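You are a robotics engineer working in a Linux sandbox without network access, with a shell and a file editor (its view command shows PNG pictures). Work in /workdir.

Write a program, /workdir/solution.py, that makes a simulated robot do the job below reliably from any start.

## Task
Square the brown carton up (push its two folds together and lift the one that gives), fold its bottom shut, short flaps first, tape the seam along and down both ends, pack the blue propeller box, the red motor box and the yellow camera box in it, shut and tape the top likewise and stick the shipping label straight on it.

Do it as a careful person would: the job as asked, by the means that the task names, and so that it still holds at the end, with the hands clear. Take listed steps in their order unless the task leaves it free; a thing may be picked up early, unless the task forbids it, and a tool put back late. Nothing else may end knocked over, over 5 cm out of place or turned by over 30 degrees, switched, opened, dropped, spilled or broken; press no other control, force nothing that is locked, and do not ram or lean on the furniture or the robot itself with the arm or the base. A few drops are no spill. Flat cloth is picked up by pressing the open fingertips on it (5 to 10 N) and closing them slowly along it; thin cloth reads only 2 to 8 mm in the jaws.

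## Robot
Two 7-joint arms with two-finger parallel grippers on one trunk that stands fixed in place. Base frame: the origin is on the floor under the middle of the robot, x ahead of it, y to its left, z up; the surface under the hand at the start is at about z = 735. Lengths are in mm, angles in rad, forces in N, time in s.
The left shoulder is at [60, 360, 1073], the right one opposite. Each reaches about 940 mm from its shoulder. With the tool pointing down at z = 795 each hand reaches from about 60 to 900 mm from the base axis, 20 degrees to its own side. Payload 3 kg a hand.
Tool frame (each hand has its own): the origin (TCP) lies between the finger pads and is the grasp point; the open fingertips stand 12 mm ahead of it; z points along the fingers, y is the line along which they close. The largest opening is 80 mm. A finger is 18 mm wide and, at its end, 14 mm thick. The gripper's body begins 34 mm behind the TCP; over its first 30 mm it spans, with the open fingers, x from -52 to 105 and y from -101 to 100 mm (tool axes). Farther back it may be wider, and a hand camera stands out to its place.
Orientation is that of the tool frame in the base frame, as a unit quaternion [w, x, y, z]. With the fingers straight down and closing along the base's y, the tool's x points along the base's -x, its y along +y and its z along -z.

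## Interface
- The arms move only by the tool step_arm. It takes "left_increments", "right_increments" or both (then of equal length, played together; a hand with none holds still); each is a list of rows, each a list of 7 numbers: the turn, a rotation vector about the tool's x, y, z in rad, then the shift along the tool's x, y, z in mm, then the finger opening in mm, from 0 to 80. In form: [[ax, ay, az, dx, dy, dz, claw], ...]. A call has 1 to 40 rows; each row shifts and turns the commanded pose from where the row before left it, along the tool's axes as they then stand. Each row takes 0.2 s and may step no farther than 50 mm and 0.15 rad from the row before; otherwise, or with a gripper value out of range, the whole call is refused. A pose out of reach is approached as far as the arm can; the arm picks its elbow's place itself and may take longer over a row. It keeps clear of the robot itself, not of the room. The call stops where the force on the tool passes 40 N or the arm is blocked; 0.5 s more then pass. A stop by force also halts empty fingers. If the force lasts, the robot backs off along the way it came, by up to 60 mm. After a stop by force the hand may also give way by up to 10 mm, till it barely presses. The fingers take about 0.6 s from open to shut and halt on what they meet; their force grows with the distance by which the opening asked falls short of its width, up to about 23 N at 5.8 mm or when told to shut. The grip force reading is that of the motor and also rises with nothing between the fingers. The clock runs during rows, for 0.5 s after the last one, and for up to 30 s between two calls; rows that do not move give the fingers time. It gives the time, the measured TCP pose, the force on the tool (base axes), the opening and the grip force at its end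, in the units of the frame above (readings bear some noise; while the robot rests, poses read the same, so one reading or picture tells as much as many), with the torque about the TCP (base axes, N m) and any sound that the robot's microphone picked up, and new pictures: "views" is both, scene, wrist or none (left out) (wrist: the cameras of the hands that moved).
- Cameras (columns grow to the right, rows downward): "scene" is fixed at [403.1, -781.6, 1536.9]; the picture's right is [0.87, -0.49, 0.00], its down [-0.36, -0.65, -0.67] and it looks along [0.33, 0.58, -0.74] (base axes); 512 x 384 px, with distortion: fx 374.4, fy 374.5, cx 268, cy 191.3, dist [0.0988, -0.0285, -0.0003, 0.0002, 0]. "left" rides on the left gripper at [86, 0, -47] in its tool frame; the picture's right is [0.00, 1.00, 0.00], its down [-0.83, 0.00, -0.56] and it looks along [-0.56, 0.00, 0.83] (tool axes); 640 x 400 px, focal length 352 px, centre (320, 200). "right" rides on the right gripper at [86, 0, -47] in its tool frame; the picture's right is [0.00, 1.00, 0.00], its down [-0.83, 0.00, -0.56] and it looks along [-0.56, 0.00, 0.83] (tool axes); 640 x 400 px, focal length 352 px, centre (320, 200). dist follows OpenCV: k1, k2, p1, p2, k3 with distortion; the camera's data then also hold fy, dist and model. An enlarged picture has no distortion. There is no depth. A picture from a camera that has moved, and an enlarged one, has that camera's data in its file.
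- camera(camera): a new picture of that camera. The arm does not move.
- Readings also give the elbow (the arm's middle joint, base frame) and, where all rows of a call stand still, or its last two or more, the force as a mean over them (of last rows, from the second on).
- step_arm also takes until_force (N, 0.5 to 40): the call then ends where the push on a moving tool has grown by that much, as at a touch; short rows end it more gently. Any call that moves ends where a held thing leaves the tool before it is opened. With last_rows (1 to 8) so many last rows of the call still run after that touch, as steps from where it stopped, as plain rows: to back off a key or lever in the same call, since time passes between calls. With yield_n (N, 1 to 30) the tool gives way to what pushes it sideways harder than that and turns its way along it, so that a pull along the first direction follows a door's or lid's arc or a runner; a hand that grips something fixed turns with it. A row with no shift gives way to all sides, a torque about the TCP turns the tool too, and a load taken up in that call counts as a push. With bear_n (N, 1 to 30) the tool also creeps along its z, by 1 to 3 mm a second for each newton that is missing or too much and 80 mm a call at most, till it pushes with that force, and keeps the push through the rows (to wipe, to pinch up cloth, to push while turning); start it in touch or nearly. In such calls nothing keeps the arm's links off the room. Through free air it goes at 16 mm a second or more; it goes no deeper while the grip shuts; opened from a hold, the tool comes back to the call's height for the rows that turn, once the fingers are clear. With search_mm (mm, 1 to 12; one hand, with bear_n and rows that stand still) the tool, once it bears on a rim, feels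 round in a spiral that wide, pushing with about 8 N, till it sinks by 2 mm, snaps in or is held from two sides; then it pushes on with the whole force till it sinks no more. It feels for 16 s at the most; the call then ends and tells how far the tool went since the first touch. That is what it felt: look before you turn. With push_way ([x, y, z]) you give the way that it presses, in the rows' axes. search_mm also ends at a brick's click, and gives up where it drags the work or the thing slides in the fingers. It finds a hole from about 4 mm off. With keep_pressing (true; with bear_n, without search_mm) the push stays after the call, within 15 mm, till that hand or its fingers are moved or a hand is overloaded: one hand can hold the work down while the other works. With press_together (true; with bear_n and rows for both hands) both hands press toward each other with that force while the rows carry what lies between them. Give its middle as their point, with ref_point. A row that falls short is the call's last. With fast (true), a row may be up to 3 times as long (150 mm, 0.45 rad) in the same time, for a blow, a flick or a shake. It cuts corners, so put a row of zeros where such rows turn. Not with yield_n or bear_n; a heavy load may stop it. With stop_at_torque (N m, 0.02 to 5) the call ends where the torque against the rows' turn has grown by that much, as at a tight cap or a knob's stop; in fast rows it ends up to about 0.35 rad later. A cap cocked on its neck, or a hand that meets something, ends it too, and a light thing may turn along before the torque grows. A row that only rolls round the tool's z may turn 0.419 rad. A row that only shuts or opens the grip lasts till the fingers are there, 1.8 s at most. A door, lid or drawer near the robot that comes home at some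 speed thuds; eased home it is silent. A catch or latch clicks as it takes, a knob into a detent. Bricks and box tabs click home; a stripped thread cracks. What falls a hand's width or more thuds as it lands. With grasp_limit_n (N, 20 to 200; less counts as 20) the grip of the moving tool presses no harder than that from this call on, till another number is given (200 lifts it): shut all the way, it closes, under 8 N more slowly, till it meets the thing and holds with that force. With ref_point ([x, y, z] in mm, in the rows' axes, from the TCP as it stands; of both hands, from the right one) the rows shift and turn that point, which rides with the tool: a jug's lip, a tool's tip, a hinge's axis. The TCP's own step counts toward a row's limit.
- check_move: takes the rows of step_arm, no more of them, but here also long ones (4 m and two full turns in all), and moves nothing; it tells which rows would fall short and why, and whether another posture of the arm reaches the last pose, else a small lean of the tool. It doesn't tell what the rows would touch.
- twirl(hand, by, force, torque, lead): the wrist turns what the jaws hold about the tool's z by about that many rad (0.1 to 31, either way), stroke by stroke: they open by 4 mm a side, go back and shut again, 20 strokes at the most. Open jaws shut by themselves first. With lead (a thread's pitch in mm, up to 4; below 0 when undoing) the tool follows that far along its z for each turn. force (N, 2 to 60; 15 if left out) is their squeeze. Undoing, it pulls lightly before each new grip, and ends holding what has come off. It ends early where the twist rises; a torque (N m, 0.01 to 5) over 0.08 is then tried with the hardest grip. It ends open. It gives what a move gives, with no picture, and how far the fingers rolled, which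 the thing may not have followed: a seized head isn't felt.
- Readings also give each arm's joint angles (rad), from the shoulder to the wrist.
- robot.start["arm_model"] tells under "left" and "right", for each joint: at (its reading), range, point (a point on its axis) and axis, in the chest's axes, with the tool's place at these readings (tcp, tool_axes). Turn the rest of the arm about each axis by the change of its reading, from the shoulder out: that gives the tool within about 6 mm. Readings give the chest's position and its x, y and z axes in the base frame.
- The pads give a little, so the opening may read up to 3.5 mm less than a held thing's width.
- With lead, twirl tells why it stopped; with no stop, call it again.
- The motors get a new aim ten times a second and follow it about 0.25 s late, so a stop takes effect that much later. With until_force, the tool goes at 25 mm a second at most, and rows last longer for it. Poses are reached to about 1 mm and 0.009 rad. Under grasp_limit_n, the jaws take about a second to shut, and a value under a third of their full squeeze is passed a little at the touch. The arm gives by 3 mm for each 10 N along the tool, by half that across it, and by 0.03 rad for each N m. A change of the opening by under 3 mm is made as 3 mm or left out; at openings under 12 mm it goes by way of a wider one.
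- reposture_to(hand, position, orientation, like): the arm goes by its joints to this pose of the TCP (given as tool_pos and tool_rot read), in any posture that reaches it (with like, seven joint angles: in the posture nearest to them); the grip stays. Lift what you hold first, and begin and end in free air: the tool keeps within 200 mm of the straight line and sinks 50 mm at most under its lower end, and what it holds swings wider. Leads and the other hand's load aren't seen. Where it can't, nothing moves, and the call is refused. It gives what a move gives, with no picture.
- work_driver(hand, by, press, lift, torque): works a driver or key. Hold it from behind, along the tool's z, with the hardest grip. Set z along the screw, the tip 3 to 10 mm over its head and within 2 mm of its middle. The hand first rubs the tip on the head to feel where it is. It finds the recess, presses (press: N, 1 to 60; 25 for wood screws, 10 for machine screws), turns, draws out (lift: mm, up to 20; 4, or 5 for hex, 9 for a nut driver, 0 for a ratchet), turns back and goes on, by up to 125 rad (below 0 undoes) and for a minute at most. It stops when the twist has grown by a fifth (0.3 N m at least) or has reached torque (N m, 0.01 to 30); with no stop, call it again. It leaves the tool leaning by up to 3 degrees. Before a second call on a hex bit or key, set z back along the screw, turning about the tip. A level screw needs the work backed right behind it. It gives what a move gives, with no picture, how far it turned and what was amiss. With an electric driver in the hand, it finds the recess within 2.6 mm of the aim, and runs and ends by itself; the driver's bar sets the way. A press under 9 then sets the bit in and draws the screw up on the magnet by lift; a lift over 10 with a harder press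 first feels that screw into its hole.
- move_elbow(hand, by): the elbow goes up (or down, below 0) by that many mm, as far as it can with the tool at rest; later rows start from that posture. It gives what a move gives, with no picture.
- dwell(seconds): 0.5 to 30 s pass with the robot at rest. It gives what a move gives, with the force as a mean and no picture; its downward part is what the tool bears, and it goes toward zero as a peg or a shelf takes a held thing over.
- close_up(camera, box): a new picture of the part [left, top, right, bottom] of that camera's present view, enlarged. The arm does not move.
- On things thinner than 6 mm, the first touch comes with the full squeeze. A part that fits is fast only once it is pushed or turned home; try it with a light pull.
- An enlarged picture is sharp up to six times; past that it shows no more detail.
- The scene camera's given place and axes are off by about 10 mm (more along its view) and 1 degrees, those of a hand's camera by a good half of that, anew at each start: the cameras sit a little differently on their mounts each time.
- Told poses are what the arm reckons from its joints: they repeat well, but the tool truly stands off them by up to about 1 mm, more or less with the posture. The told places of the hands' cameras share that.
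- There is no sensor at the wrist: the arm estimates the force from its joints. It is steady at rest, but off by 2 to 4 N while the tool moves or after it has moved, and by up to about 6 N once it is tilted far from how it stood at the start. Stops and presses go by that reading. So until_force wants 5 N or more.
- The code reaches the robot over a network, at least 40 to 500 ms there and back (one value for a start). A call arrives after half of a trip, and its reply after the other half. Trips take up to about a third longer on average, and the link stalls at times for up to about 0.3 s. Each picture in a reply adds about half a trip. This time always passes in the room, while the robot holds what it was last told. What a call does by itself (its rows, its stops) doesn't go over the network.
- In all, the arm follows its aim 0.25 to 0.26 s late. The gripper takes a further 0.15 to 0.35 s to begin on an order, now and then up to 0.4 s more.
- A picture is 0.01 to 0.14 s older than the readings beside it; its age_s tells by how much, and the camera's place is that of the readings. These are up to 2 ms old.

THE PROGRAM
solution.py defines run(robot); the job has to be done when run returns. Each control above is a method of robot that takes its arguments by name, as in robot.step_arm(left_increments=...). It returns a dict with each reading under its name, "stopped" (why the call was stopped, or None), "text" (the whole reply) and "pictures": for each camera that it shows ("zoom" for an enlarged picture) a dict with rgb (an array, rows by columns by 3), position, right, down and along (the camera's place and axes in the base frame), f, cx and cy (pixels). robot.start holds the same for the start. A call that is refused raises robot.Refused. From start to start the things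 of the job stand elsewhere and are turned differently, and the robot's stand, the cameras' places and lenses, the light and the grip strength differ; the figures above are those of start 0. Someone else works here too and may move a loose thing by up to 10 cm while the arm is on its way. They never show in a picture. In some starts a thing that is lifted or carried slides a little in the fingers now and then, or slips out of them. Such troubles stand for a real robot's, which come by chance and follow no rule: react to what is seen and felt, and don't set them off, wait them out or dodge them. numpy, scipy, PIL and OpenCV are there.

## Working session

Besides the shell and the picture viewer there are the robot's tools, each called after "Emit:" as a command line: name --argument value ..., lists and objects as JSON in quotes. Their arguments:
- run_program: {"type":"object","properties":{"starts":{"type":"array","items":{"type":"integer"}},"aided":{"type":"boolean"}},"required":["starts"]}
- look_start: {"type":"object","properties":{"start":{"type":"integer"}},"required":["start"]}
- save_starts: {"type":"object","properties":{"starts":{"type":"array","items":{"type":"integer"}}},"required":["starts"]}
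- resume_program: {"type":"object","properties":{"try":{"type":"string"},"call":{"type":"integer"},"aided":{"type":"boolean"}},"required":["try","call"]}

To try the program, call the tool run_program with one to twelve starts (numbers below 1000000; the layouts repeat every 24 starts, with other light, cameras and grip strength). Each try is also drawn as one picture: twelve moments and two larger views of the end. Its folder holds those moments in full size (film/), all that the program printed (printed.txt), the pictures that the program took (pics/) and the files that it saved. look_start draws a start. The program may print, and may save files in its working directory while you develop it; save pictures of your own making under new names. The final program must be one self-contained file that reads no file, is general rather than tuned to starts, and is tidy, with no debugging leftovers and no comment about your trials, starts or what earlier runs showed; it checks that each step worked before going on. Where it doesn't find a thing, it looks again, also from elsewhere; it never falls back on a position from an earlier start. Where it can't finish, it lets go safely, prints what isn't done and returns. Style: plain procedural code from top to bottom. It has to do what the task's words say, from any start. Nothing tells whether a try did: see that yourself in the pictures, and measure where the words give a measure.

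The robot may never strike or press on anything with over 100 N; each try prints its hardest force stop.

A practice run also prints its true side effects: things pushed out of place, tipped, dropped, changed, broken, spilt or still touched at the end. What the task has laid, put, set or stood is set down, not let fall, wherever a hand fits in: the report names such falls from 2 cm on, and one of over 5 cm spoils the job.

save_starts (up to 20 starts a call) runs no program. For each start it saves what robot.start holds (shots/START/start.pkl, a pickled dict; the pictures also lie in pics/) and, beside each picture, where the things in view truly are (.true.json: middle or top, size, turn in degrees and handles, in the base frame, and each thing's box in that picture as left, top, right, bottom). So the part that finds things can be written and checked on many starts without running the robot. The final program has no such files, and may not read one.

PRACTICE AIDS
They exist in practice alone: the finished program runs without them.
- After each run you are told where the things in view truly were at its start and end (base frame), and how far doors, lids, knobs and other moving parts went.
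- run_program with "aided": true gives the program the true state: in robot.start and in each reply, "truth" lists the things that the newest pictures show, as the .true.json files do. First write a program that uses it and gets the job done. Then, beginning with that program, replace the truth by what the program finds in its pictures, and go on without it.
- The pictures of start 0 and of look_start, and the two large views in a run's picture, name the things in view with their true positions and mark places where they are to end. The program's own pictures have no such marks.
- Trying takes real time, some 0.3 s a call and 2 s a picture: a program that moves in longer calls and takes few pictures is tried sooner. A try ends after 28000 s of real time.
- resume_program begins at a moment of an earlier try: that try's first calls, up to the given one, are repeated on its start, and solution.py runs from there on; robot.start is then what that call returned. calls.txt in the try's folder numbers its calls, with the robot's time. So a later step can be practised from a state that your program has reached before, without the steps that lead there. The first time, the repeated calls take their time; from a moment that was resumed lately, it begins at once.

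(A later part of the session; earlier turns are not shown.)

```bash
cd /workdir; cat src/6seal.py; cat src/dev.py
```

```text
# ---------------------------------------------------------------- shutting and taping

SIDES = {'left': 1, 'right': -1}


def on_long_flap(hand, top, angle, arm, pitch, face=1):
    """Shut fingertips on the outer (or, with face -1, inner) face of the long flap on the hand's side."""
    middle, _, left = axes(S.carton, top - 2)
    out = left * SIDES[hand]
    normal = face * (out * cos(angle) + Z * sin(angle))
    point = middle + out * 86.5 + arm * (Z * cos(angle) - out * sin(angle)) + 2 * normal
    azimuth = min(S.carton[2], 12) - 90 if hand == 'left' else S.carton[2] + 90
    return touching(point, normal, pointing(azimuth, pitch))


def reach_across(goals, height, posture='across'):
    """Bring both hands from their own sides to their goals, with the left arm in a posture that suits."""
    middle, _, left = axes(S.carton, height)
    reposture((np.minimum(middle + left * 210, (660, 400, height)), *goals['left'][1:]), POSTURES[posture])
    travel(over=height - 60, **goals)


def sweep(paths):
    """Push both long flaps along these paths; after a jam, start over a little farther along the carton."""
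    for aside in (0, 8, -8):
        by = axes(S.carton)[1] * aside
        with suppress(Blocked):
            return move(**{hand: [shifted(stop, by) for stop in path] for hand, path in paths.items()}, step=10)
    raise Trouble('a long flap jammed')


def short_flaps_are_down(top, spread):
    """Look into the carton: folded short flaps are much lighter than the gap between them."""
    look_at_carton(top - 20, standing_edges(top, spread))
    picture = photograph('right')
    points = placed(S.carton[None], grid(vec(-54, 54, -26, 26), np.arange(40, 70, 3.), top - 4).reshape(-1, 3))[0]
    light = sample(shades(picture).mean(2), project(picture, points)).reshape(4, -1).mean(1)
    return min(light[:2] - light[2:]) > .27


def fold_long_flaps(top, spread):
    """Crease both long flaps from the sides, right down, so that they spring back no more than half way."""
    def arcs(*angles):
        return {hand: [on_long_flap(hand, top, angle, 58, 32) for angle in angles] for hand in HANDS}

    if not short_flaps_are_down(top, spread):
        raise Trouble('the short flaps did not stay down')
    reach_across({hand: back_off(path[0], 45) for hand, path in arcs(-spread - 12).items()}, top + 190)
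    move(**arcs(-spread - 12), step=15)
    sweep(arcs(*np.linspace(-spread, 85, 9)))
    move(**{hand: [shifted(path[0], -Z * 13)] for hand, path in arcs(85).items()}, step=4)
    move(**{hand: path + [back_off(path[-1], 70)] for hand, path in arcs(65, 40).items()}, step=15)


def hold_shut(top):
    """Press both long flaps shut near one end with the left hand's open fingers, and see where the seam lies."""
    def pressing(z, opening):
        middle, ahead, _ = axes(S.carton, top + z + 12)
        return middle - ahead * 85, rot(Z, S.carton[2]) @ DOWN, opening

    travel(over=top + 110, right=viewpoint(vec(*S.carton[:2], top - 20), 400, S.carton[2] + 90, 15))
    reposture(shifted(pressing(140, 80), axes(S.carton)[2] * 110), POSTURES['down'])
    for attempt in range(3):
        look_at_carton(top - 20, standing_edges(top, -42), shut_edges(top), here=True)
        go('left', pressing(130, 80), pressing(80, 80))
        go('left', pressing(30, 80), pressing(22, 40), step=6)
        if not go('left', pressing(-9, 40), step=6, until_force=35) and pose('left')[0][2] < top + 16:
            return look_at_carton(top - 20, shut_edges(top), here=True)
        go('left', pressing(130, 40), step=20)
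    raise Trouble('the long flaps would not go shut')


def on_gun(middle, u, w, opening=0):
    """The right hand's grip on the tape gun whose nose points along u and whose roll stands out along w.

    The hand leans back so far that the handle's end bears on it and the heavy nose cannot droop.
    """
    return middle - u * 40 - w * 17, rot(w, -18.5) @ frame(-np.cross(u, w), -u), opening


def rolling(point, ahead, tilt, lean=0):
    """The grip that puts the gun's roller at a point, nose down, its handle tilted back from 'ahead' and leant left."""
    up = rot(ahead, -lean) @ Z
    u, w = ahead * sin(tilt) - up * cos(tilt), ahead * cos(tilt) + up * sin(tilt)
    return on_gun(point - u * 141.5 + w * 50.5, u, w)


def at_gun_rest(place, opening=0):
    return on_gun(*axes(place, 764), opening)


def look_for_gun():
    """Look where the gun was last, and then over the right of the table."""
    views = around(vec(*S.gun[:2], 780) - X * 40, 330, lean=12)
    views += [viewpoint(vec(S.edge + 200, y, TABLE), 480, spin) for y, spin in ((-550, 0), (-350, 60), (-750, -45))]
    S.gun = seek('right', 'the tape gun', find_gun, views)


def room_at_gun(p, R, opening):
    """How well the right hand and forearm clear the carton in a pose, and how well the arm reaches that pose."""
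    twist = wrap(lean_and_spin(R)[1] - bearing(p - SHOULDER['right']) - 45)
    forearm = p - R @ Z * 207 + grid(vec(-190, -140, -90, -40), vec(0, 65, 130), -65).reshape(-1, 3)
    clearance = gap(np.vstack([p + hand_points(opening) @ R.T, forearm]), [(S.carton, 125, 92, S.top + 10)])
    return min(clearance - 4, 715 - stretch('right', p, R), 140 - abs(twist))


def draw_gun_home():
    """Press the fingertips on the hub or the handle of a gun that cannot be taken as it lies, and slide it home."""
    def pressing(share, spot, opening, spin, lean):
        place = S.gun + vec(*S.gun_home[:2] - S.gun[:2], np.clip(wrap(S.gun_home[2] - S.gun[2]), -70, 70)) * share
        point = placed(place[None], spot[None])[0, 0]
        outward = np.cross(Z, unit((point - SHOULDER['right']) * (1, 1, 0)))
        return *touching(point, Z, rot(outward, -lean) @ rot(Z, spin + place[2]) @ DOWN)[:2], opening

    shares = np.linspace(0, 1, 7)
    holds = [(vec(35, 10, 792), 40, spin) for spin in range(0, 360, 15)]
    holds += [(vec(-80, -17.5, 780.5), 30, spin) for spin in (-90, 90)]
    ways = [[pressing(share, *hold, lean) for share in shares] for hold in holds for lean in (0, 15)]
    way = max(ways, key=lambda way: min(room_at_gun(*way[0]), 0) * 9 + min(20, *(room_at_gun(*stop) for stop in way)))
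    if room_at_gun(*way[0]) < -3:
        raise Trouble('the tape gun is out of reach')
    travel(over=S.top + 60, right=shifted(way[0], Z * 30))
    go('right', way[0], step=6)
    go('right', *way[:1] * 4, *way, step=8, bear_n=14)
    S.aim['right'] = pose('right')
    go('right', shifted(S.aim['right'], Z * 40))


def take_gun():
    """Pick the gun up by its handle; False if the hand does not get at it where it lies."""
    for attempt in range(4):
        if room_at_gun(*at_gun_rest(S.gun, 80)) < 0:
            return False
        travel(over=900, right=shifted(at_gun_rest(S.gun, 80), Z * 75))
        if confirm_gun(photograph('right')):
            with suppress(Blocked):
                go('right', shifted(at_gun_rest(S.gun, 60), Z * 40))
                if not go('right', at_gun_rest(S.gun, 60), step=12, until_force=12) and 18 < grip('right', 0) < 26:
                    go('right', shifted(at_gun_rest(S.gun), Z * 45), step=15)
                    return True
            grip('right', 60)
            go('right', shifted(S.aim['right'], Z * 100))
            look_for_gun()
            return False
        look_for_gun()
    raise Trouble('the tape gun could not be picked up')


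def put_gun_back():
    S.gun = S.gun_home
    place = at_gun_rest(S.gun)
    go('right', *swing('right', S.aim['right'], shifted(place, Z * 45)),
       *[shifted(place, Z * z) for z in (20, 13, 7, 3, 1)])
    grip('right', 60)
    go('right', shifted(S.aim['right'], Z * 130))


def steadying(place, top):
    """The left hand's open fingertips on the shut carton, beside the seam and clear of the gun at the near end."""
    middle, ahead, left = axes(place, top)
    return *touching(middle + ahead * 30 + left * 34, Z, rot(Z, place[2] - 90) @ rot(Y, -14) @ DOWN)[:2], 80


def tape_seam(top):
    """Roll tape up the far end, along the seam and down the near end, and cut it."""
    middle, ahead, left = axes(S.carton, top)

    def roller(x, z, tilt, y=0, lean=0):
        nose = ahead * sin(tilt) - Z * cos(tilt)
        return rolling(middle + ahead * x + left * y + Z * z + nose * deeper, ahead, tilt, lean)

    end, deeper = 123.3, 0
    far, near = (-53, -60) if top == BOTTOM else (-48, -49)     # how far down the ends the roller goes
    go('right', roller(end, 815 - top, 42, -300, 22), roller(end + 30, far, 22, -155, 4), roller(end + 30, far, 8),
       *[roller(end + out, far, 8) for out in (22, 16, 12, 8, 4, 0, -3, -5, -5)])
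    go('right', roller(end - 9, -25, 8), roller(end - 10, -5, 8), step=4)
    go('right', roller(end - 10, 8, 8), roller(end - 10, 19, 8),
       roller(end - 24, 19, 8), roller(end - 24, 7, 8), step=4)
    for _ in range(2):      # the arm gives by 6.5 mm when the roller presses as it should
        deeper += 6.5 - (pose('right')[0] - S.aim['right'][0])[2]
        go('right', roller(end - 24, 7, 8), step=4)
    go('right', roller(end - 55, 7, 8), step=6)
    holder = steadying(S.carton, top)
    go('left', shifted(S.aim['left'], Z * 18), shifted(S.aim['left'], Z * 35 - ahead * 20 + left * 40),
       shifted(S.aim['left'], Z * 50 + left * 230), step=25)
    go('right', roller(40, 6, 12), roller(-13, 6, 25), roller(-63, 6, 40),
       roller(20 - end, 5, 50), roller(10 - end, 5, 55), step=8)
    travel(over=top + 70, left=shifted(holder, Z * 15))
    go('left', shifted(holder, -Z * 10), step=5)
    go('right', roller(-end - 10, 5, 60), roller(-end - 14, 0, 70), roller(-end - 14, -8, 85), step=5, turn=4)
    go('right', roller(-end + 1, -8, 85), roller(-end + 1, -8, 85), step=4)
    go('right', roller(-end + 1, near, 85), step=5)
    go('right', roller(-end - 4, near, 60), roller(-end - 4, near, 38), step=10, turn=4)
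    away = [(-end - 30, near, 44), (-end - 36, near + 10, 40, -160), (20, 815 - top, 42, -300, 22)]
    move(right=[roller(*stop) for stop in away] + [shifted(at_gun_rest(S.gun_home), Z * 45)],
         left=[shifted(holder, Z * z + left * y) for z, y in ((-10, 0), (30, 0), (90, 200))])


def taping_place():
    """Where the carton will stand: on the table, clear of its neighbours and within reach of both hands."""
    needs = [grid(np.linspace(-125, 125, 11), vec(-95, 100), TABLE), grid(vec(125, 160), vec(-35, 0, 35), TABLE),
             grid(np.linspace(-102, 102, 7), vec(130, 170, 210), TABLE), grid(vec(-45, 45), vec(250, 300, 350), TABLE)]
    points = np.vstack([need.reshape(-1, 3) for need in needs])     # the carton, the gun's nose and the left hand

    def margins(place):
        middle, ahead, _ = axes(place, BOTTOM)
        p, R, _ = rolling(middle - ahead * 137, ahead, 80)
        return vec(place[0] - S.edge - 100, S.edge + 200 - place[0], place[1] - S.gun[1] - 290,
                   gap(placed(place[None], points)[0], [feeder()]) - 10,
                   np.linalg.norm(p - 207 * R[:, 2] - SHOULDER['right']) - 265,
                   800 - reach('right', *rolling(middle + ahead * 160, ahead, 8)[:2]),
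                   770 - reach('left', *steadying(place, BOTTOM)[:2]))

    places = np.stack(np.meshgrid(np.arange(580, 700, 6.), np.arange(-210, -80, 10.), np.arange(0, 29, 4.)), -1)
    return min(places.reshape(-1, 3),
               key=lambda place: np.exp(-margins(place) / 8).sum() + abs(place[2]) / 100 + abs(place[1] + 130) / 300)


def shows_tape(picture, origin, along, across, stretch):
    """Whether the middle of a face differs in colour from its sides all along a stretch."""
    points = origin + np.arange(*stretch, 6)[:, None, None] * along + vec(-40, -11, 11, 40)[:, None] * across
    colours = sample(cv2.GaussianBlur(shades(picture), (0, 0), 1.2), project(picture, points))
    contrast = np.linalg.norm(colours[:, 1:3].mean(1) - colours[:, ::3].mean(1), axis=1)
    return np.sum(contrast < .07) < 2


def tape_seen(top):
    """Whether there is tape on the seam, on the far end and on the near end."""
    travel(over=top + 130, left=REST['left'], right=viewpoint(vec(*S.carton[:2], top - 20), 400, S.carton[2] + 90, 15))
    look_at_carton(top - 20, standing_edges(top, -42), shut_edges(top), here=True)
    middle, ahead, left = axes(S.carton, top)
    taped = [shows_tape(photograph('right'), middle, ahead, left, (-114, 115))]
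    for end, spin, lean in ((1, 180, 18), (-1, 0, 0)):
        R = rot(Z, S.carton[2] + spin) @ rot(Y, lean) @ DOWN
        travel(over=top + 110, right=(middle + ahead * end * 225 + Z * 130 - R @ vec(86, 0, -47), R, 80))
        taped.append(shows_tape(photograph('right'), middle + ahead * end * 123, -Z, left, (9, 52)))
    return taped


def slide_back():
    """Slide the upright, shut carton back to its place if the gun has pushed it away."""
    for attempt in range(3):
        way = S.standing - S.carton
        if np.linalg.norm(way[:2]) < 10 and abs(way[2]) < 4:
            return
        drag(S.standing, vec(0, 0, TOP + 3), 90)
        look_at_carton(TOP - 20, shut_edges(TOP))


def free_right_hand():
    """After a mishap, put the gun back if it is still held; if it has slipped, it lies somewhere below the hand."""
    with suppress(Slipped):
        if S.claw['right'] == 0 and grip('right', 0) > 15:
            go('right', shifted(S.aim['right'], Z * 60))
            travel(over=S.top + 190, right=shifted(at_gun_rest(S.gun_home), Z * 45))
            return put_gun_back()
    S.gun = vec(*(pose('right')[0] - pose('right')[1] @ X * 40)[:2], S.gun[2])
    grip('right', 80)


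def tape(top):
    """Hold the long flaps shut and tape them, until the tape is seen to lie as it should."""
    S.top = top
    for attempt in range(5):
        hold_shut(top)
        look_for_gun()
        if S.gun_home is None:      # a gun at the limit of the arm's reach goes back a little nearer
            nearer = np.clip(stretch('right', *at_gun_rest(S.gun)[:2]) - 703, 0, 35)
            S.gun_home = S.gun + unit((SHOULDER['right'] - S.gun) * (1, 1, 0)) * nearer
        try:
            if take_gun():
                tape_seam(top)
                put_gun_back()
            else:
                draw_gun_home()
                continue
        except (Slipped, Blocked, OutOfReach):
            free_right_hand()
        seam, *ends = tape_seen(top)
        tidy_gun()
        if seam and all(ends):
            return
        if seam and any(ends) and top == TOP:
            slide_back()
    raise Trouble('the tape did not take')


def tidy_gun():
    """See that the gun lies where it was found."""
    for attempt in range(7):
        look_for_gun()
        if np.linalg.norm(S.gun[:2] - S.gun_home[:2]) < 20 and abs(wrap(S.gun[2] - S.gun_home[2])) < 12:
            return
        try:
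            if take_gun():
                put_gun_back()
            else:
                draw_gun_home()
        except (Slipped, Blocked):
            free_right_hand()
    raise Trouble('the tape gun could not be put back')

# ================================================================ DEV ONLY
import pickle, os, time
from PIL import Image
np.set_printoptions(suppress=True,precision=2,linewidth=200)
D=SimpleNamespace(n=0,k=0,T={},pics=[],verbose=True,tag='')
def log(*a):
    with open('log.txt','a') as f: print(*a,file=f)
def I(v): return '('+','.join('%d'%round(float(x)) for x in v)+')'
def truth(r,show=True):
    for t in r.get('truth') or []: D.T[t['name']]=t
    Q={t['name'].replace('brown carton','').strip():t for t in r.get('truth') or []}
    s=' '.join('%s=%.0f'%(''.join(w[0] for w in n.split()[:-1])+n.split()[-1][0].upper(),t['now']) for n,t in sorted(Q.items()) if 'now' in t and abs(t['now'])>1.5 and n not in('back wall','right wall'))
    c=Q.get('')
    g=Q.get('red tape gun')
    if g and g['centre'][2]>770:
        p,R=pose('right'); s+=' gun'+I((np.array(g['centre'])-p)@R)+' t%.0f'%(g['tilt']-np.degrees(np.arccos(-R[2,2])))
    s+=''.join(' '+n for n in Q if 'tape' in n and n!='red tape gun')
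    w=([I([*c['centre'],c['yaw'],c['tilt']])] if c else [])+s.split(); old=getattr(D,'w',set())
    if show and Q: log('    T',*[x for x in w if x not in old]); D.w=set(w)
class Spy:
    def __init__(s,r): s.r=r; s.start=r.start; s.Refused=r.Refused
    def __getattr__(s,name):
        f=getattr(s.r,name)
        def call(**kw):
            try: r=f(**kw)
            except s.Refused as e: log('   refused',name,str(e)[:260]); raise
            D.n+=1
            if name=='camera':
                r['pictures'][kw['camera']]['opening']=S.now.get(kw['camera']+'_grip_width',0)
                truth(r,False); D.pics.append((D.n,kw['camera'],r['pictures'][kw['camera']],r.get('truth')))
            elif 'left_tool_pos' in r and D.verbose:
                o='#%d'%D.n
                for h in HANDS:
                    if h+'_increments' in kw or kw.get('hand')==h:
                        p=np.array(r[h+'_tool_pos']); q=np.array(r[h+'_joint angles']); lo,hi=np.array(RANGE).T; m=np.minimum(q-lo,hi-q)
                        o+=' %s%s e%s F%s g%.0f'%(h[0],I(p),I(p-S.aim[h][0]),I(r[h+'_contact_force']),r[h+'_grip_width'])+(' M%.2f gf%.0f'%(np.array(r[h+'_torque'])@pose(h)[1][:,2],r[h+'_grip_force']) if 19<r[h+'_grip_width']<33 and h=='right' else '')+(' j%d!%.2f'%(m.argmin()+1,m.min()) if m.min()<.15 else '')+(' '+str(q.round(1)).replace(' ',',').replace(',,',',') if getattr(D,'q','')==h else '')
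                x=[l for l in r['text'].split('\n') if ('short' in l or not l.startswith(('left','right','time','chest','stopped','stops so'))) and l]
                log(o,(r['stopped'] or '')[:220],' '.join(x)[:300])
            return r
        return call
RANGE=[[-2.86234, 2.86234], [-1.72788, 1.72788], [-2.86234, 2.86234], [0.10472, 3.03687], [-2.86234, 2.86234], [-0.57596, 3.12414], [-3.64774, 2.07694]]
def snap(P=None,size=250,cam='scene'):
    D.k+=1; name='s%02d'%D.k; R=S.robot.r
    if P is None: r=R.camera(camera=cam); pic=r['pictures'][cam]
    else:
        if not hasattr(D,'scene'):
            D.scene=R.start.get('pictures',{}).get('scene')
            if D.scene is None: D.scene=R.camera(camera=cam)['pictures'][cam]; D.n+=1
        pic=D.scene; d=np.array(P)-pic['position']; z=d@pic['along']; u=pic['cx']+pic['f']*(d@pic['right'])/z; v=pic['cy']+pic['f']*(d@pic['down'])/z
        hh=size*pic['f']/z; H,W=pic['rgb'].shape[:2]
        r=R.close_up(camera=cam,box=[int(max(0,u-hh*W/H)),int(max(0,v-hh)),int(min(W,u+hh*W/H)),int(min(H,v+hh))]); pic=r['pictures']['zoom']
    D.n+=1; Image.fromarray(pic['rgb']).save(name+'.png'); log('   snap',name); truth(r); return pic
def tr(): truth(S.robot.r.camera(camera='scene')); D.n+=1
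def thing(n):
    t=D.T.get(n); log('    ',n,t and {k:v for k,v in t.items() if k in('centre','yaw','tilt')}); return t
def joints(): log('    q',*[np.round(S.now[h+'_joint angles'],2) for h in HANDS])
def mark(name):
    log('== %s call %d t=%.0f'%(name,D.n,S.now['time_s']))
    pickle.dump(({k:v for k,v in vars(S).items() if k not in('robot','now')},D.n,D.T,getattr(D,'scene',None)),open('mark_%s.pkl'%name,'wb'))
def restore(path):
    st,D.n,D.T,sc=pickle.load(open(path,'rb')); vars(S).update(st)
    if sc is not None: D.scene=sc
def dump(): pickle.dump((D.pics,{k:v for k,v in vars(S).items() if k not in('robot','now')}),open('pics.pkl','wb'))
def check():
    T=D.T
    def e(p,t,dy=0,per=360): return np.round(vec(p[0]-t['centre'][0],p[1]-t['centre'][1],wrap(p[2]-t['yaw']-dy,per)),1)
    o=['edge',round(S.edge),'end',S.end]
    for c,nm in(('blue','blue propeller box'),('red','red motor box'),('yellow','yellow camera box')):
        if nm in T and c in S.boxes: o+=[c,I(S.boxes[c][0]),e(S.boxes[c][0],T[nm],0,180)]
    if 'shipping label' in T: o+=['label',e(S.label,T['shipping label'],90)]
    if 'red tape gun' in T: o+=['gun',I(S.gun),e(S.gun,T['red tape gun'])]
    log(*o)
def ctruth():
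    T=D.T; a,b=T.get('brown carton'),T.get('brown carton back wall')
    log('   carton est',np.round(S.carton,1),'true front',a and (a['centre'],a['yaw']),'back',b and b['centre'])
def stages(robot,names,start=None):
    begin(Spy(robot))
    if start: restore(start)
    try:
        for n in names:
            (globals()[n] if isinstance(n,str) else n)()
            if isinstance(n,str):
                if D.verbose: tr()
                ctruth(); mark(n)
                if n in('survey','clear_the_table'): check()
    except Exception as e:
        import traceback; log('FAIL',repr(e),[(f.name,f.lineno) for f in traceback.extract_tb(e.__traceback__)][1:]); joints(); snap()
        if isinstance(e,Trouble): log('letting go'); let_go_safely()
    dump()
def tracing(fn):
    """run fn with every multi-waypoint go split up and traced"""
    global go
    old=go
    def g(hand,*ws,**o):
        for w in ws:
            r=old(hand,w,**o); tr()
            if r: break
        return r
    go=g
    try: fn()
    finally: go=old
def sn(): snap(vec(*S.carton[:2],860),260)
def after(fn):
    """run fn with the truth logged after every move"""
    global move
    old=move
    def g(*a,**o):
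        r=old(*a,**o); tr(); return r
    move=g
    try: fn()
    finally: move=old
def ends(top):
    """montage of the carton's far end, top and near end, rectified"""
    m,a,l=axes(S.carton,top); v=D.verbose; D.verbose=False; out=[]
    def rect(pic,o,ex,ey,w,h):
        g=o+np.arange(-w,w,.7)[None,:,None]*ex+np.arange(-h,h,.7)[:,None,None]*ey
        return sample(pic['rgb'],project(pic,g))
    travel(over=top+140,left=REST['left'],right=(m+a*195-l*150+Z*110,rot(Z,S.carton[2]+130)@rot(Y,-12)@DOWN,80))
    p=photograph('right'); out.append(rect(p,m+a*123.3-Z*35,l,-Z,70,50)); out.append(rect(p,m+a*60,l,a,70,70))
    travel(over=top+140,right=(m-a*135-l*60+Z*150,rot(Z,S.carton[2]+20)@rot(Y,-12)@DOWN,80))
    q=photograph('right'); out.append(rect(q,m-a*60,l,a,70,70)); out.append(rect(q,m-a*123.3-Z*35,-l,-Z,70,50))
    H=max(o.shape[0] for o in out); D.k+=1
    Image.fromarray(np.hstack([np.pad(o,((0,H-o.shape[0]),(0,4),(0,0))) for o in out])).save('s%02d.png'%D.k); D.verbose=v
def state(path):
    def f():
        aim,claw=S.aim,S.claw; vars(S).update(pickle.load(open(path+'/pics.pkl','rb'))[1]); S.aim=aim
    return f
def whole(robot,first=0,last=99,start=None): stages(robot,[f.__name__ for f in STEPS.values()][first:last],start)
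_look=look_at_carton
def look_at_carton(*a,**k):
    n=len(D.pics); _look(*a,**k); T={t['name']:t for t in D.pics[-1][3] or []}; f,b=T.get('brown carton'),T.get('brown carton back wall')
    log('   look q%.2f n%d'%(D.share,len(D.pics)-n),I(S.carton),'err '+I(S.carton-vec(*np.add(f['centre'],b['centre'])[:2]/2,S.carton[2]+wrap(f['yaw']-S.carton[2],180))) if f and b else '')
_cg=confirm_gun
def confirm_gun(p):
    r=_cg(p); log('   confirm',r); return r
_fit=fit
def fit(*a,**k):
    r=_fit(*a,**k); D.share=r[1]; return r
def lab():
    r=S.robot.r.camera(camera='left'); D.n+=1; t={x['name']:x for x in r['truth']}.get('shipping label')
    if not t:
        r=S.robot.r.camera(camera='scene'); D.n+=1; t={x['name']:x for x in r['truth']}.get('shipping label')
    m,a,l=axes(S.carton,TOP)
    log('      label',t and (I((vec(*t['centre'])-m)@rot(Z,S.carton[2])),round(wrap(t['yaw']+90-S.carton[2])),t['tilt'],t['size'],t['foot_top_z'],'hand',I((vec(*t['centre'])-pose('left')[0])@pose('left')[1])))
def flat_label(fn=None):
    global TOP,go
    TOP=749; S.carton=vec(*placed(S.carton[None],vec(0,-170,0)[None])[0,0,:2],S.carton[2]); S.clear=950
    rest('right'); look_for_label(); lab()
    take_label(); lab()
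    old=go
    def g(hand,*ws,**o):
        for w in ws:
            old(hand,w,**o)
            if hand=='left': lab()
    go=g
    lay_label(); go=old; lab(); snap(vec(*S.carton[:2],800),200)
def labq(tag='',pic=False):
    r=S.robot.r.camera(camera='left'); D.n+=1; t={x['name']:x for x in r['truth']}.get('shipping label'); im=r['pictures']['left']['rgb']
    if not t:
        r=S.robot.r.camera(camera='scene'); D.n+=1; t={x['name']:x for x in r['truth']}.get('shipping label')
    if pic: D.k+=1; Image.fromarray(im).save('s%02d.png'%D.k)
    if t:
        c=vec(*t['centre']); m,a,l=axes(S.carton,TOP)
        log('      L',tag,'feeder',I((c-axes(S.label,810)[0])@rot(Z,S.label[2])),'carton',I((c-m)@rot(Z,S.carton[2])),'yaw',t['yaw'],'tilt',t['tilt'],'hand',I((c-pose('left')[0])@pose('left')[1]),t.get('size'),t.get('foot_top_z'),'s%02d'%D.k if pic else '')
    else: log('      L',tag,'unseen')
def watching(fn,pic=True):
    global move
    old=move
    def g(*a,**o):
        r=old(*a,**o)
        if 'left' in o: labq(pic=pic)
        return r
    move=g
    try: fn()
    finally: move=old
def ltruth():
    for cam in('left','scene','right'):
        r=S.robot.r.camera(camera=cam); D.n+=1; T={x['name']:x for x in r['truth']}; D.T.update(T)
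        if 'shipping label' in T: return T['shipping label'],r['pictures'][cam]['rgb']
    return None,None
def lshow(tag):
    t,im=ltruth(); f=D.T['label feeder']
    if not t: log('   ',tag,'unseen'); return None,None
    c=vec(*t['centre']); a=(c-vec(*f['centre'][:2],810))@rot(Z,f['yaw']+90)+X*26; h=(c-pose('left')[0])@pose('left')[1]
    log('   ',tag,'feeder',I(a),'yaw',round(wrap(t['yaw']-f['yaw'])),'tilt',t['tilt'],'hand',I(h),'F',I(force('left'))); return a,h
def lay_back(home):
    middle,ahead,_=axes(home,810); middle=middle-ahead*3
    def trailing(x, z, pitch, opening=0): return middle + ahead * x + Z * z, pointing(home[2], pitch, -90), opening
    go('left', trailing(-11, 120, 40), trailing(-11, 90, 40), step=20)
    go('left', trailing(-13, 75, 42), trailing(-22, 55, 48), trailing(-32, 35, 58), trailing(-38, 27, 65), step=6)
    grip('left', 24)
    go('left', trailing(-80, 27, 65, 24), step=5)
    go('left', trailing(-95, 70, 60, 24), step=15)
_ts=tape_seen
def tape_seen(top):
    r=_ts(top); log('   tape_seen',[bool(x) for x in r],'standing',I(S.standing)); return r
```

```bash
cd /workdir; ls runs/122_start100 runs/122_start100/pics | tail -30; grep -n "label\|edge" runs/122_start100/log.txt | head; sed -n '/fold_bottom call/,/FAIL/p' runs/122_start101/log.txt | cut -c1-230; cat mont.py
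```

```text
334_right.json
334_right.png
336_right.json
336_right.png
366_right.json
366_right.png
367_right.json
367_right.png
369_right.json
369_right.png
371_right.json
371_right.png
373_right.json
373_right.png
374_scene.json
374_scene.png
377_left.json
377_left.png
379_left.json
379_left.png
381_left.json
381_left.png
383_left.json
383_left.png
385_left.json
385_left.png
388_left.json
388_left.png
389_scene.json
389_scene.png
11:edge 510 end 495.0 blue (633,306,-3) [ 0.1 -0.8 -0.4] red (739,188,23) [ 0.4 -1.4 -0.1] yellow (583,118,39) [ 0.4 -0.7 -0.9] label [ 0.7 -1.1 -0.3] gun (802,-516,-4) [ 1.3 -0.5 -0.9]
26:edge 510 end 495.0 blue (633,306,-3) [ 0.1 -0.8 -0.4] red (739,188,23) [ 0.4 -1.4 -0.1] yellow (785,305,90) [ 0.5 -0.9 -0.3] label [ 0.7 -1.1 -0.3] gun (802,-516,-4) [ 1.3 -0.5 -0.9]
320:FAIL Trouble('the label was not found') [('stick_label', 1708), ('look_for_label', 1610), ('seek', 689)]
== fold_bottom call 104 t=278
#105 r(678,-327,1167) e(-1,0,1) F(-2,0,-1) g80  
#106 l(600,-31,1075) e(0,0,-1) F(-1,1,-1) g80  
#107 l(517,-67,1076) e(-83,-36,0) F(-3,-1,-1) g80  
   look q0.56 n1 (628,-148,16) err (-2,0,0)
#109 l(546,-171,1016) e(0,0,0) F(-2,0,0) g80  
#110 l(546,-171,960) e(0,0,2) F(-1,1,4) g41  
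#111 l(546,-171,936) e(0,-1,9) F(-2,1,16) g40  
   look q0.68 n1 (629,-148,15) err (-1,1,-1)
#113 r(629,-649,1000) e(1,1,1) F(0,-2,1) g80  
#115 r(755,-669,840) e(1,3,1) F(1,0,0) g80  
#116 r(754,-672,839) e(0,0,0) F(0,1,0) g80  
   confirm True
#118 r(754,-672,804) e(0,0,0) F(0,1,1) g60  
#119 r(754,-672,765) e(0,0,1) F(1,0,2) g60  
#120 r(754,-672,764) e(0,0,0) F(2,0,3) g22 M0.00 gf42  
#121 r(754,-672,808) e(0,0,-1) F(0,0,-4) g22 M0.07 gf42  
#122 r(780,-214,1055) e(30,-100,0) F(-1,0,2) g0 stopped in row 16 (right hand): the held thing left the tool; the commanded pose is now the measured one 
#123 r(780,-214,1055) e(0,0,0) F(-2,0,2) g0  
#124 r(781,-215,1056) e(0,-1,0) F(-1,0,2) g80  
#125 l(419,299,1097) e(-1,-1,7) F(-3,-1,-2) g80 r(678,-325,1166) e(0,0,0) F(0,0,1) g80  
#126 l(420,300,1090) e(0,0,0) F(-3,-1,-2) g80  
   look q0.59 n1 (628,-148,16) err (-2,1,0)
#129 r(780,-105,982) e(0,0,0) F(0,0,0) g80  
#131 r(495,-186,1007) e(1,-1,0) F(0,0,2) g80  
   tape_seen [False, False, False] standing (634,-150,16)
#133 r(632,-226,999) e(1,-1,0) F(2,0,0) g80  
#135 r(654,-154,1000) e(0,0,1) F(1,0,0) g80  
#137 r(654,-297,999) e(0,-1,0) F(1,1,2) g80  
#139 r(566,-225,1074) e(0,0,0) F(2,1,0) g80  
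#141 r(602,-116,1073) e(1,0,0) F(2,0,1) g80  
#143 r(601,-334,1074) e(1,0,0) F(-1,-1,1) g80  
#145 r(560,-551,1106) e(0,-1,1) F(-1,0,0) g80  
#147 r(635,-480,1106) e(0,0,1) F(-1,0,1) g80  
#149 r(604,-645,1107) e(0,-1,1) F(1,1,0) g80  
#150 r(604,-644,1105) e(0,1,-1) F(0,1,0) g80  
FAIL Trouble('the tape gun was not found') [('tape_bottom', 1752), ('tape', 1431), ('tidy_gun', 1442), ('look_for_gun', 1247), ('seek', 689)]
import sys,pickle,numpy as np,cv2
from PIL import Image
def mont(ims,cols,out,scale=1):
    h=max(i.shape[0] for i in ims); w=max(i.shape[1] for i in ims)
    rows=(len(ims)+cols-1)//cols
    M=np.zeros((rows*h,cols*w,3),np.uint8)
    for k,i in enumerate(ims):
        M[k//cols*h:k//cols*h+i.shape[0],k%cols*w:k%cols*w+i.shape[1]]=i[...,:3]
    if scale!=1: M=cv2.resize(M,None,fx=scale,fy=scale,interpolation=cv2.INTER_AREA if scale<1 else cv2.INTER_CUBIC)
    Image.fromarray(M).save(out)
if __name__=='__main__':
    out=sys.argv[1]; cols=int(sys.argv[2]); sc=float(sys.argv[3])
    mont([np.array(Image.open(f).convert('RGB')) for f in sys.argv[4:]],cols,out,sc)
```

```bash
cd /workdir; P=runs/122_start100/pics; python3 mont.py v/m.png 3 0.7 $P/377_left.png $P/379_left.png $P/381_left.png $P/383_left.png $P/385_left.png $P/388_left.png; ls runs/122_start101/pics | tail -30; P=runs/122_start101/pics; python3 mont.py v/m2.png 4 0.55 $(ls $P/*_right.png | tail -12) runs/122_start101/s01.png
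```

```text
143_right.json
143_right.png
155_right.json
155_right.png
156_right.json
156_right.png
158_right.json
158_right.png
160_right.json
160_right.png
162_right.json
162_right.png
165_right.json
165_right.png
167_right.json
167_right.png
169_right.json
169_right.png
171_right.json
171_right.png
173_right.json
173_right.png
175_right.json
175_right.png
177_right.json
177_right.png
181_right.json
181_right.png
182_scene.json
182_scene.png
```

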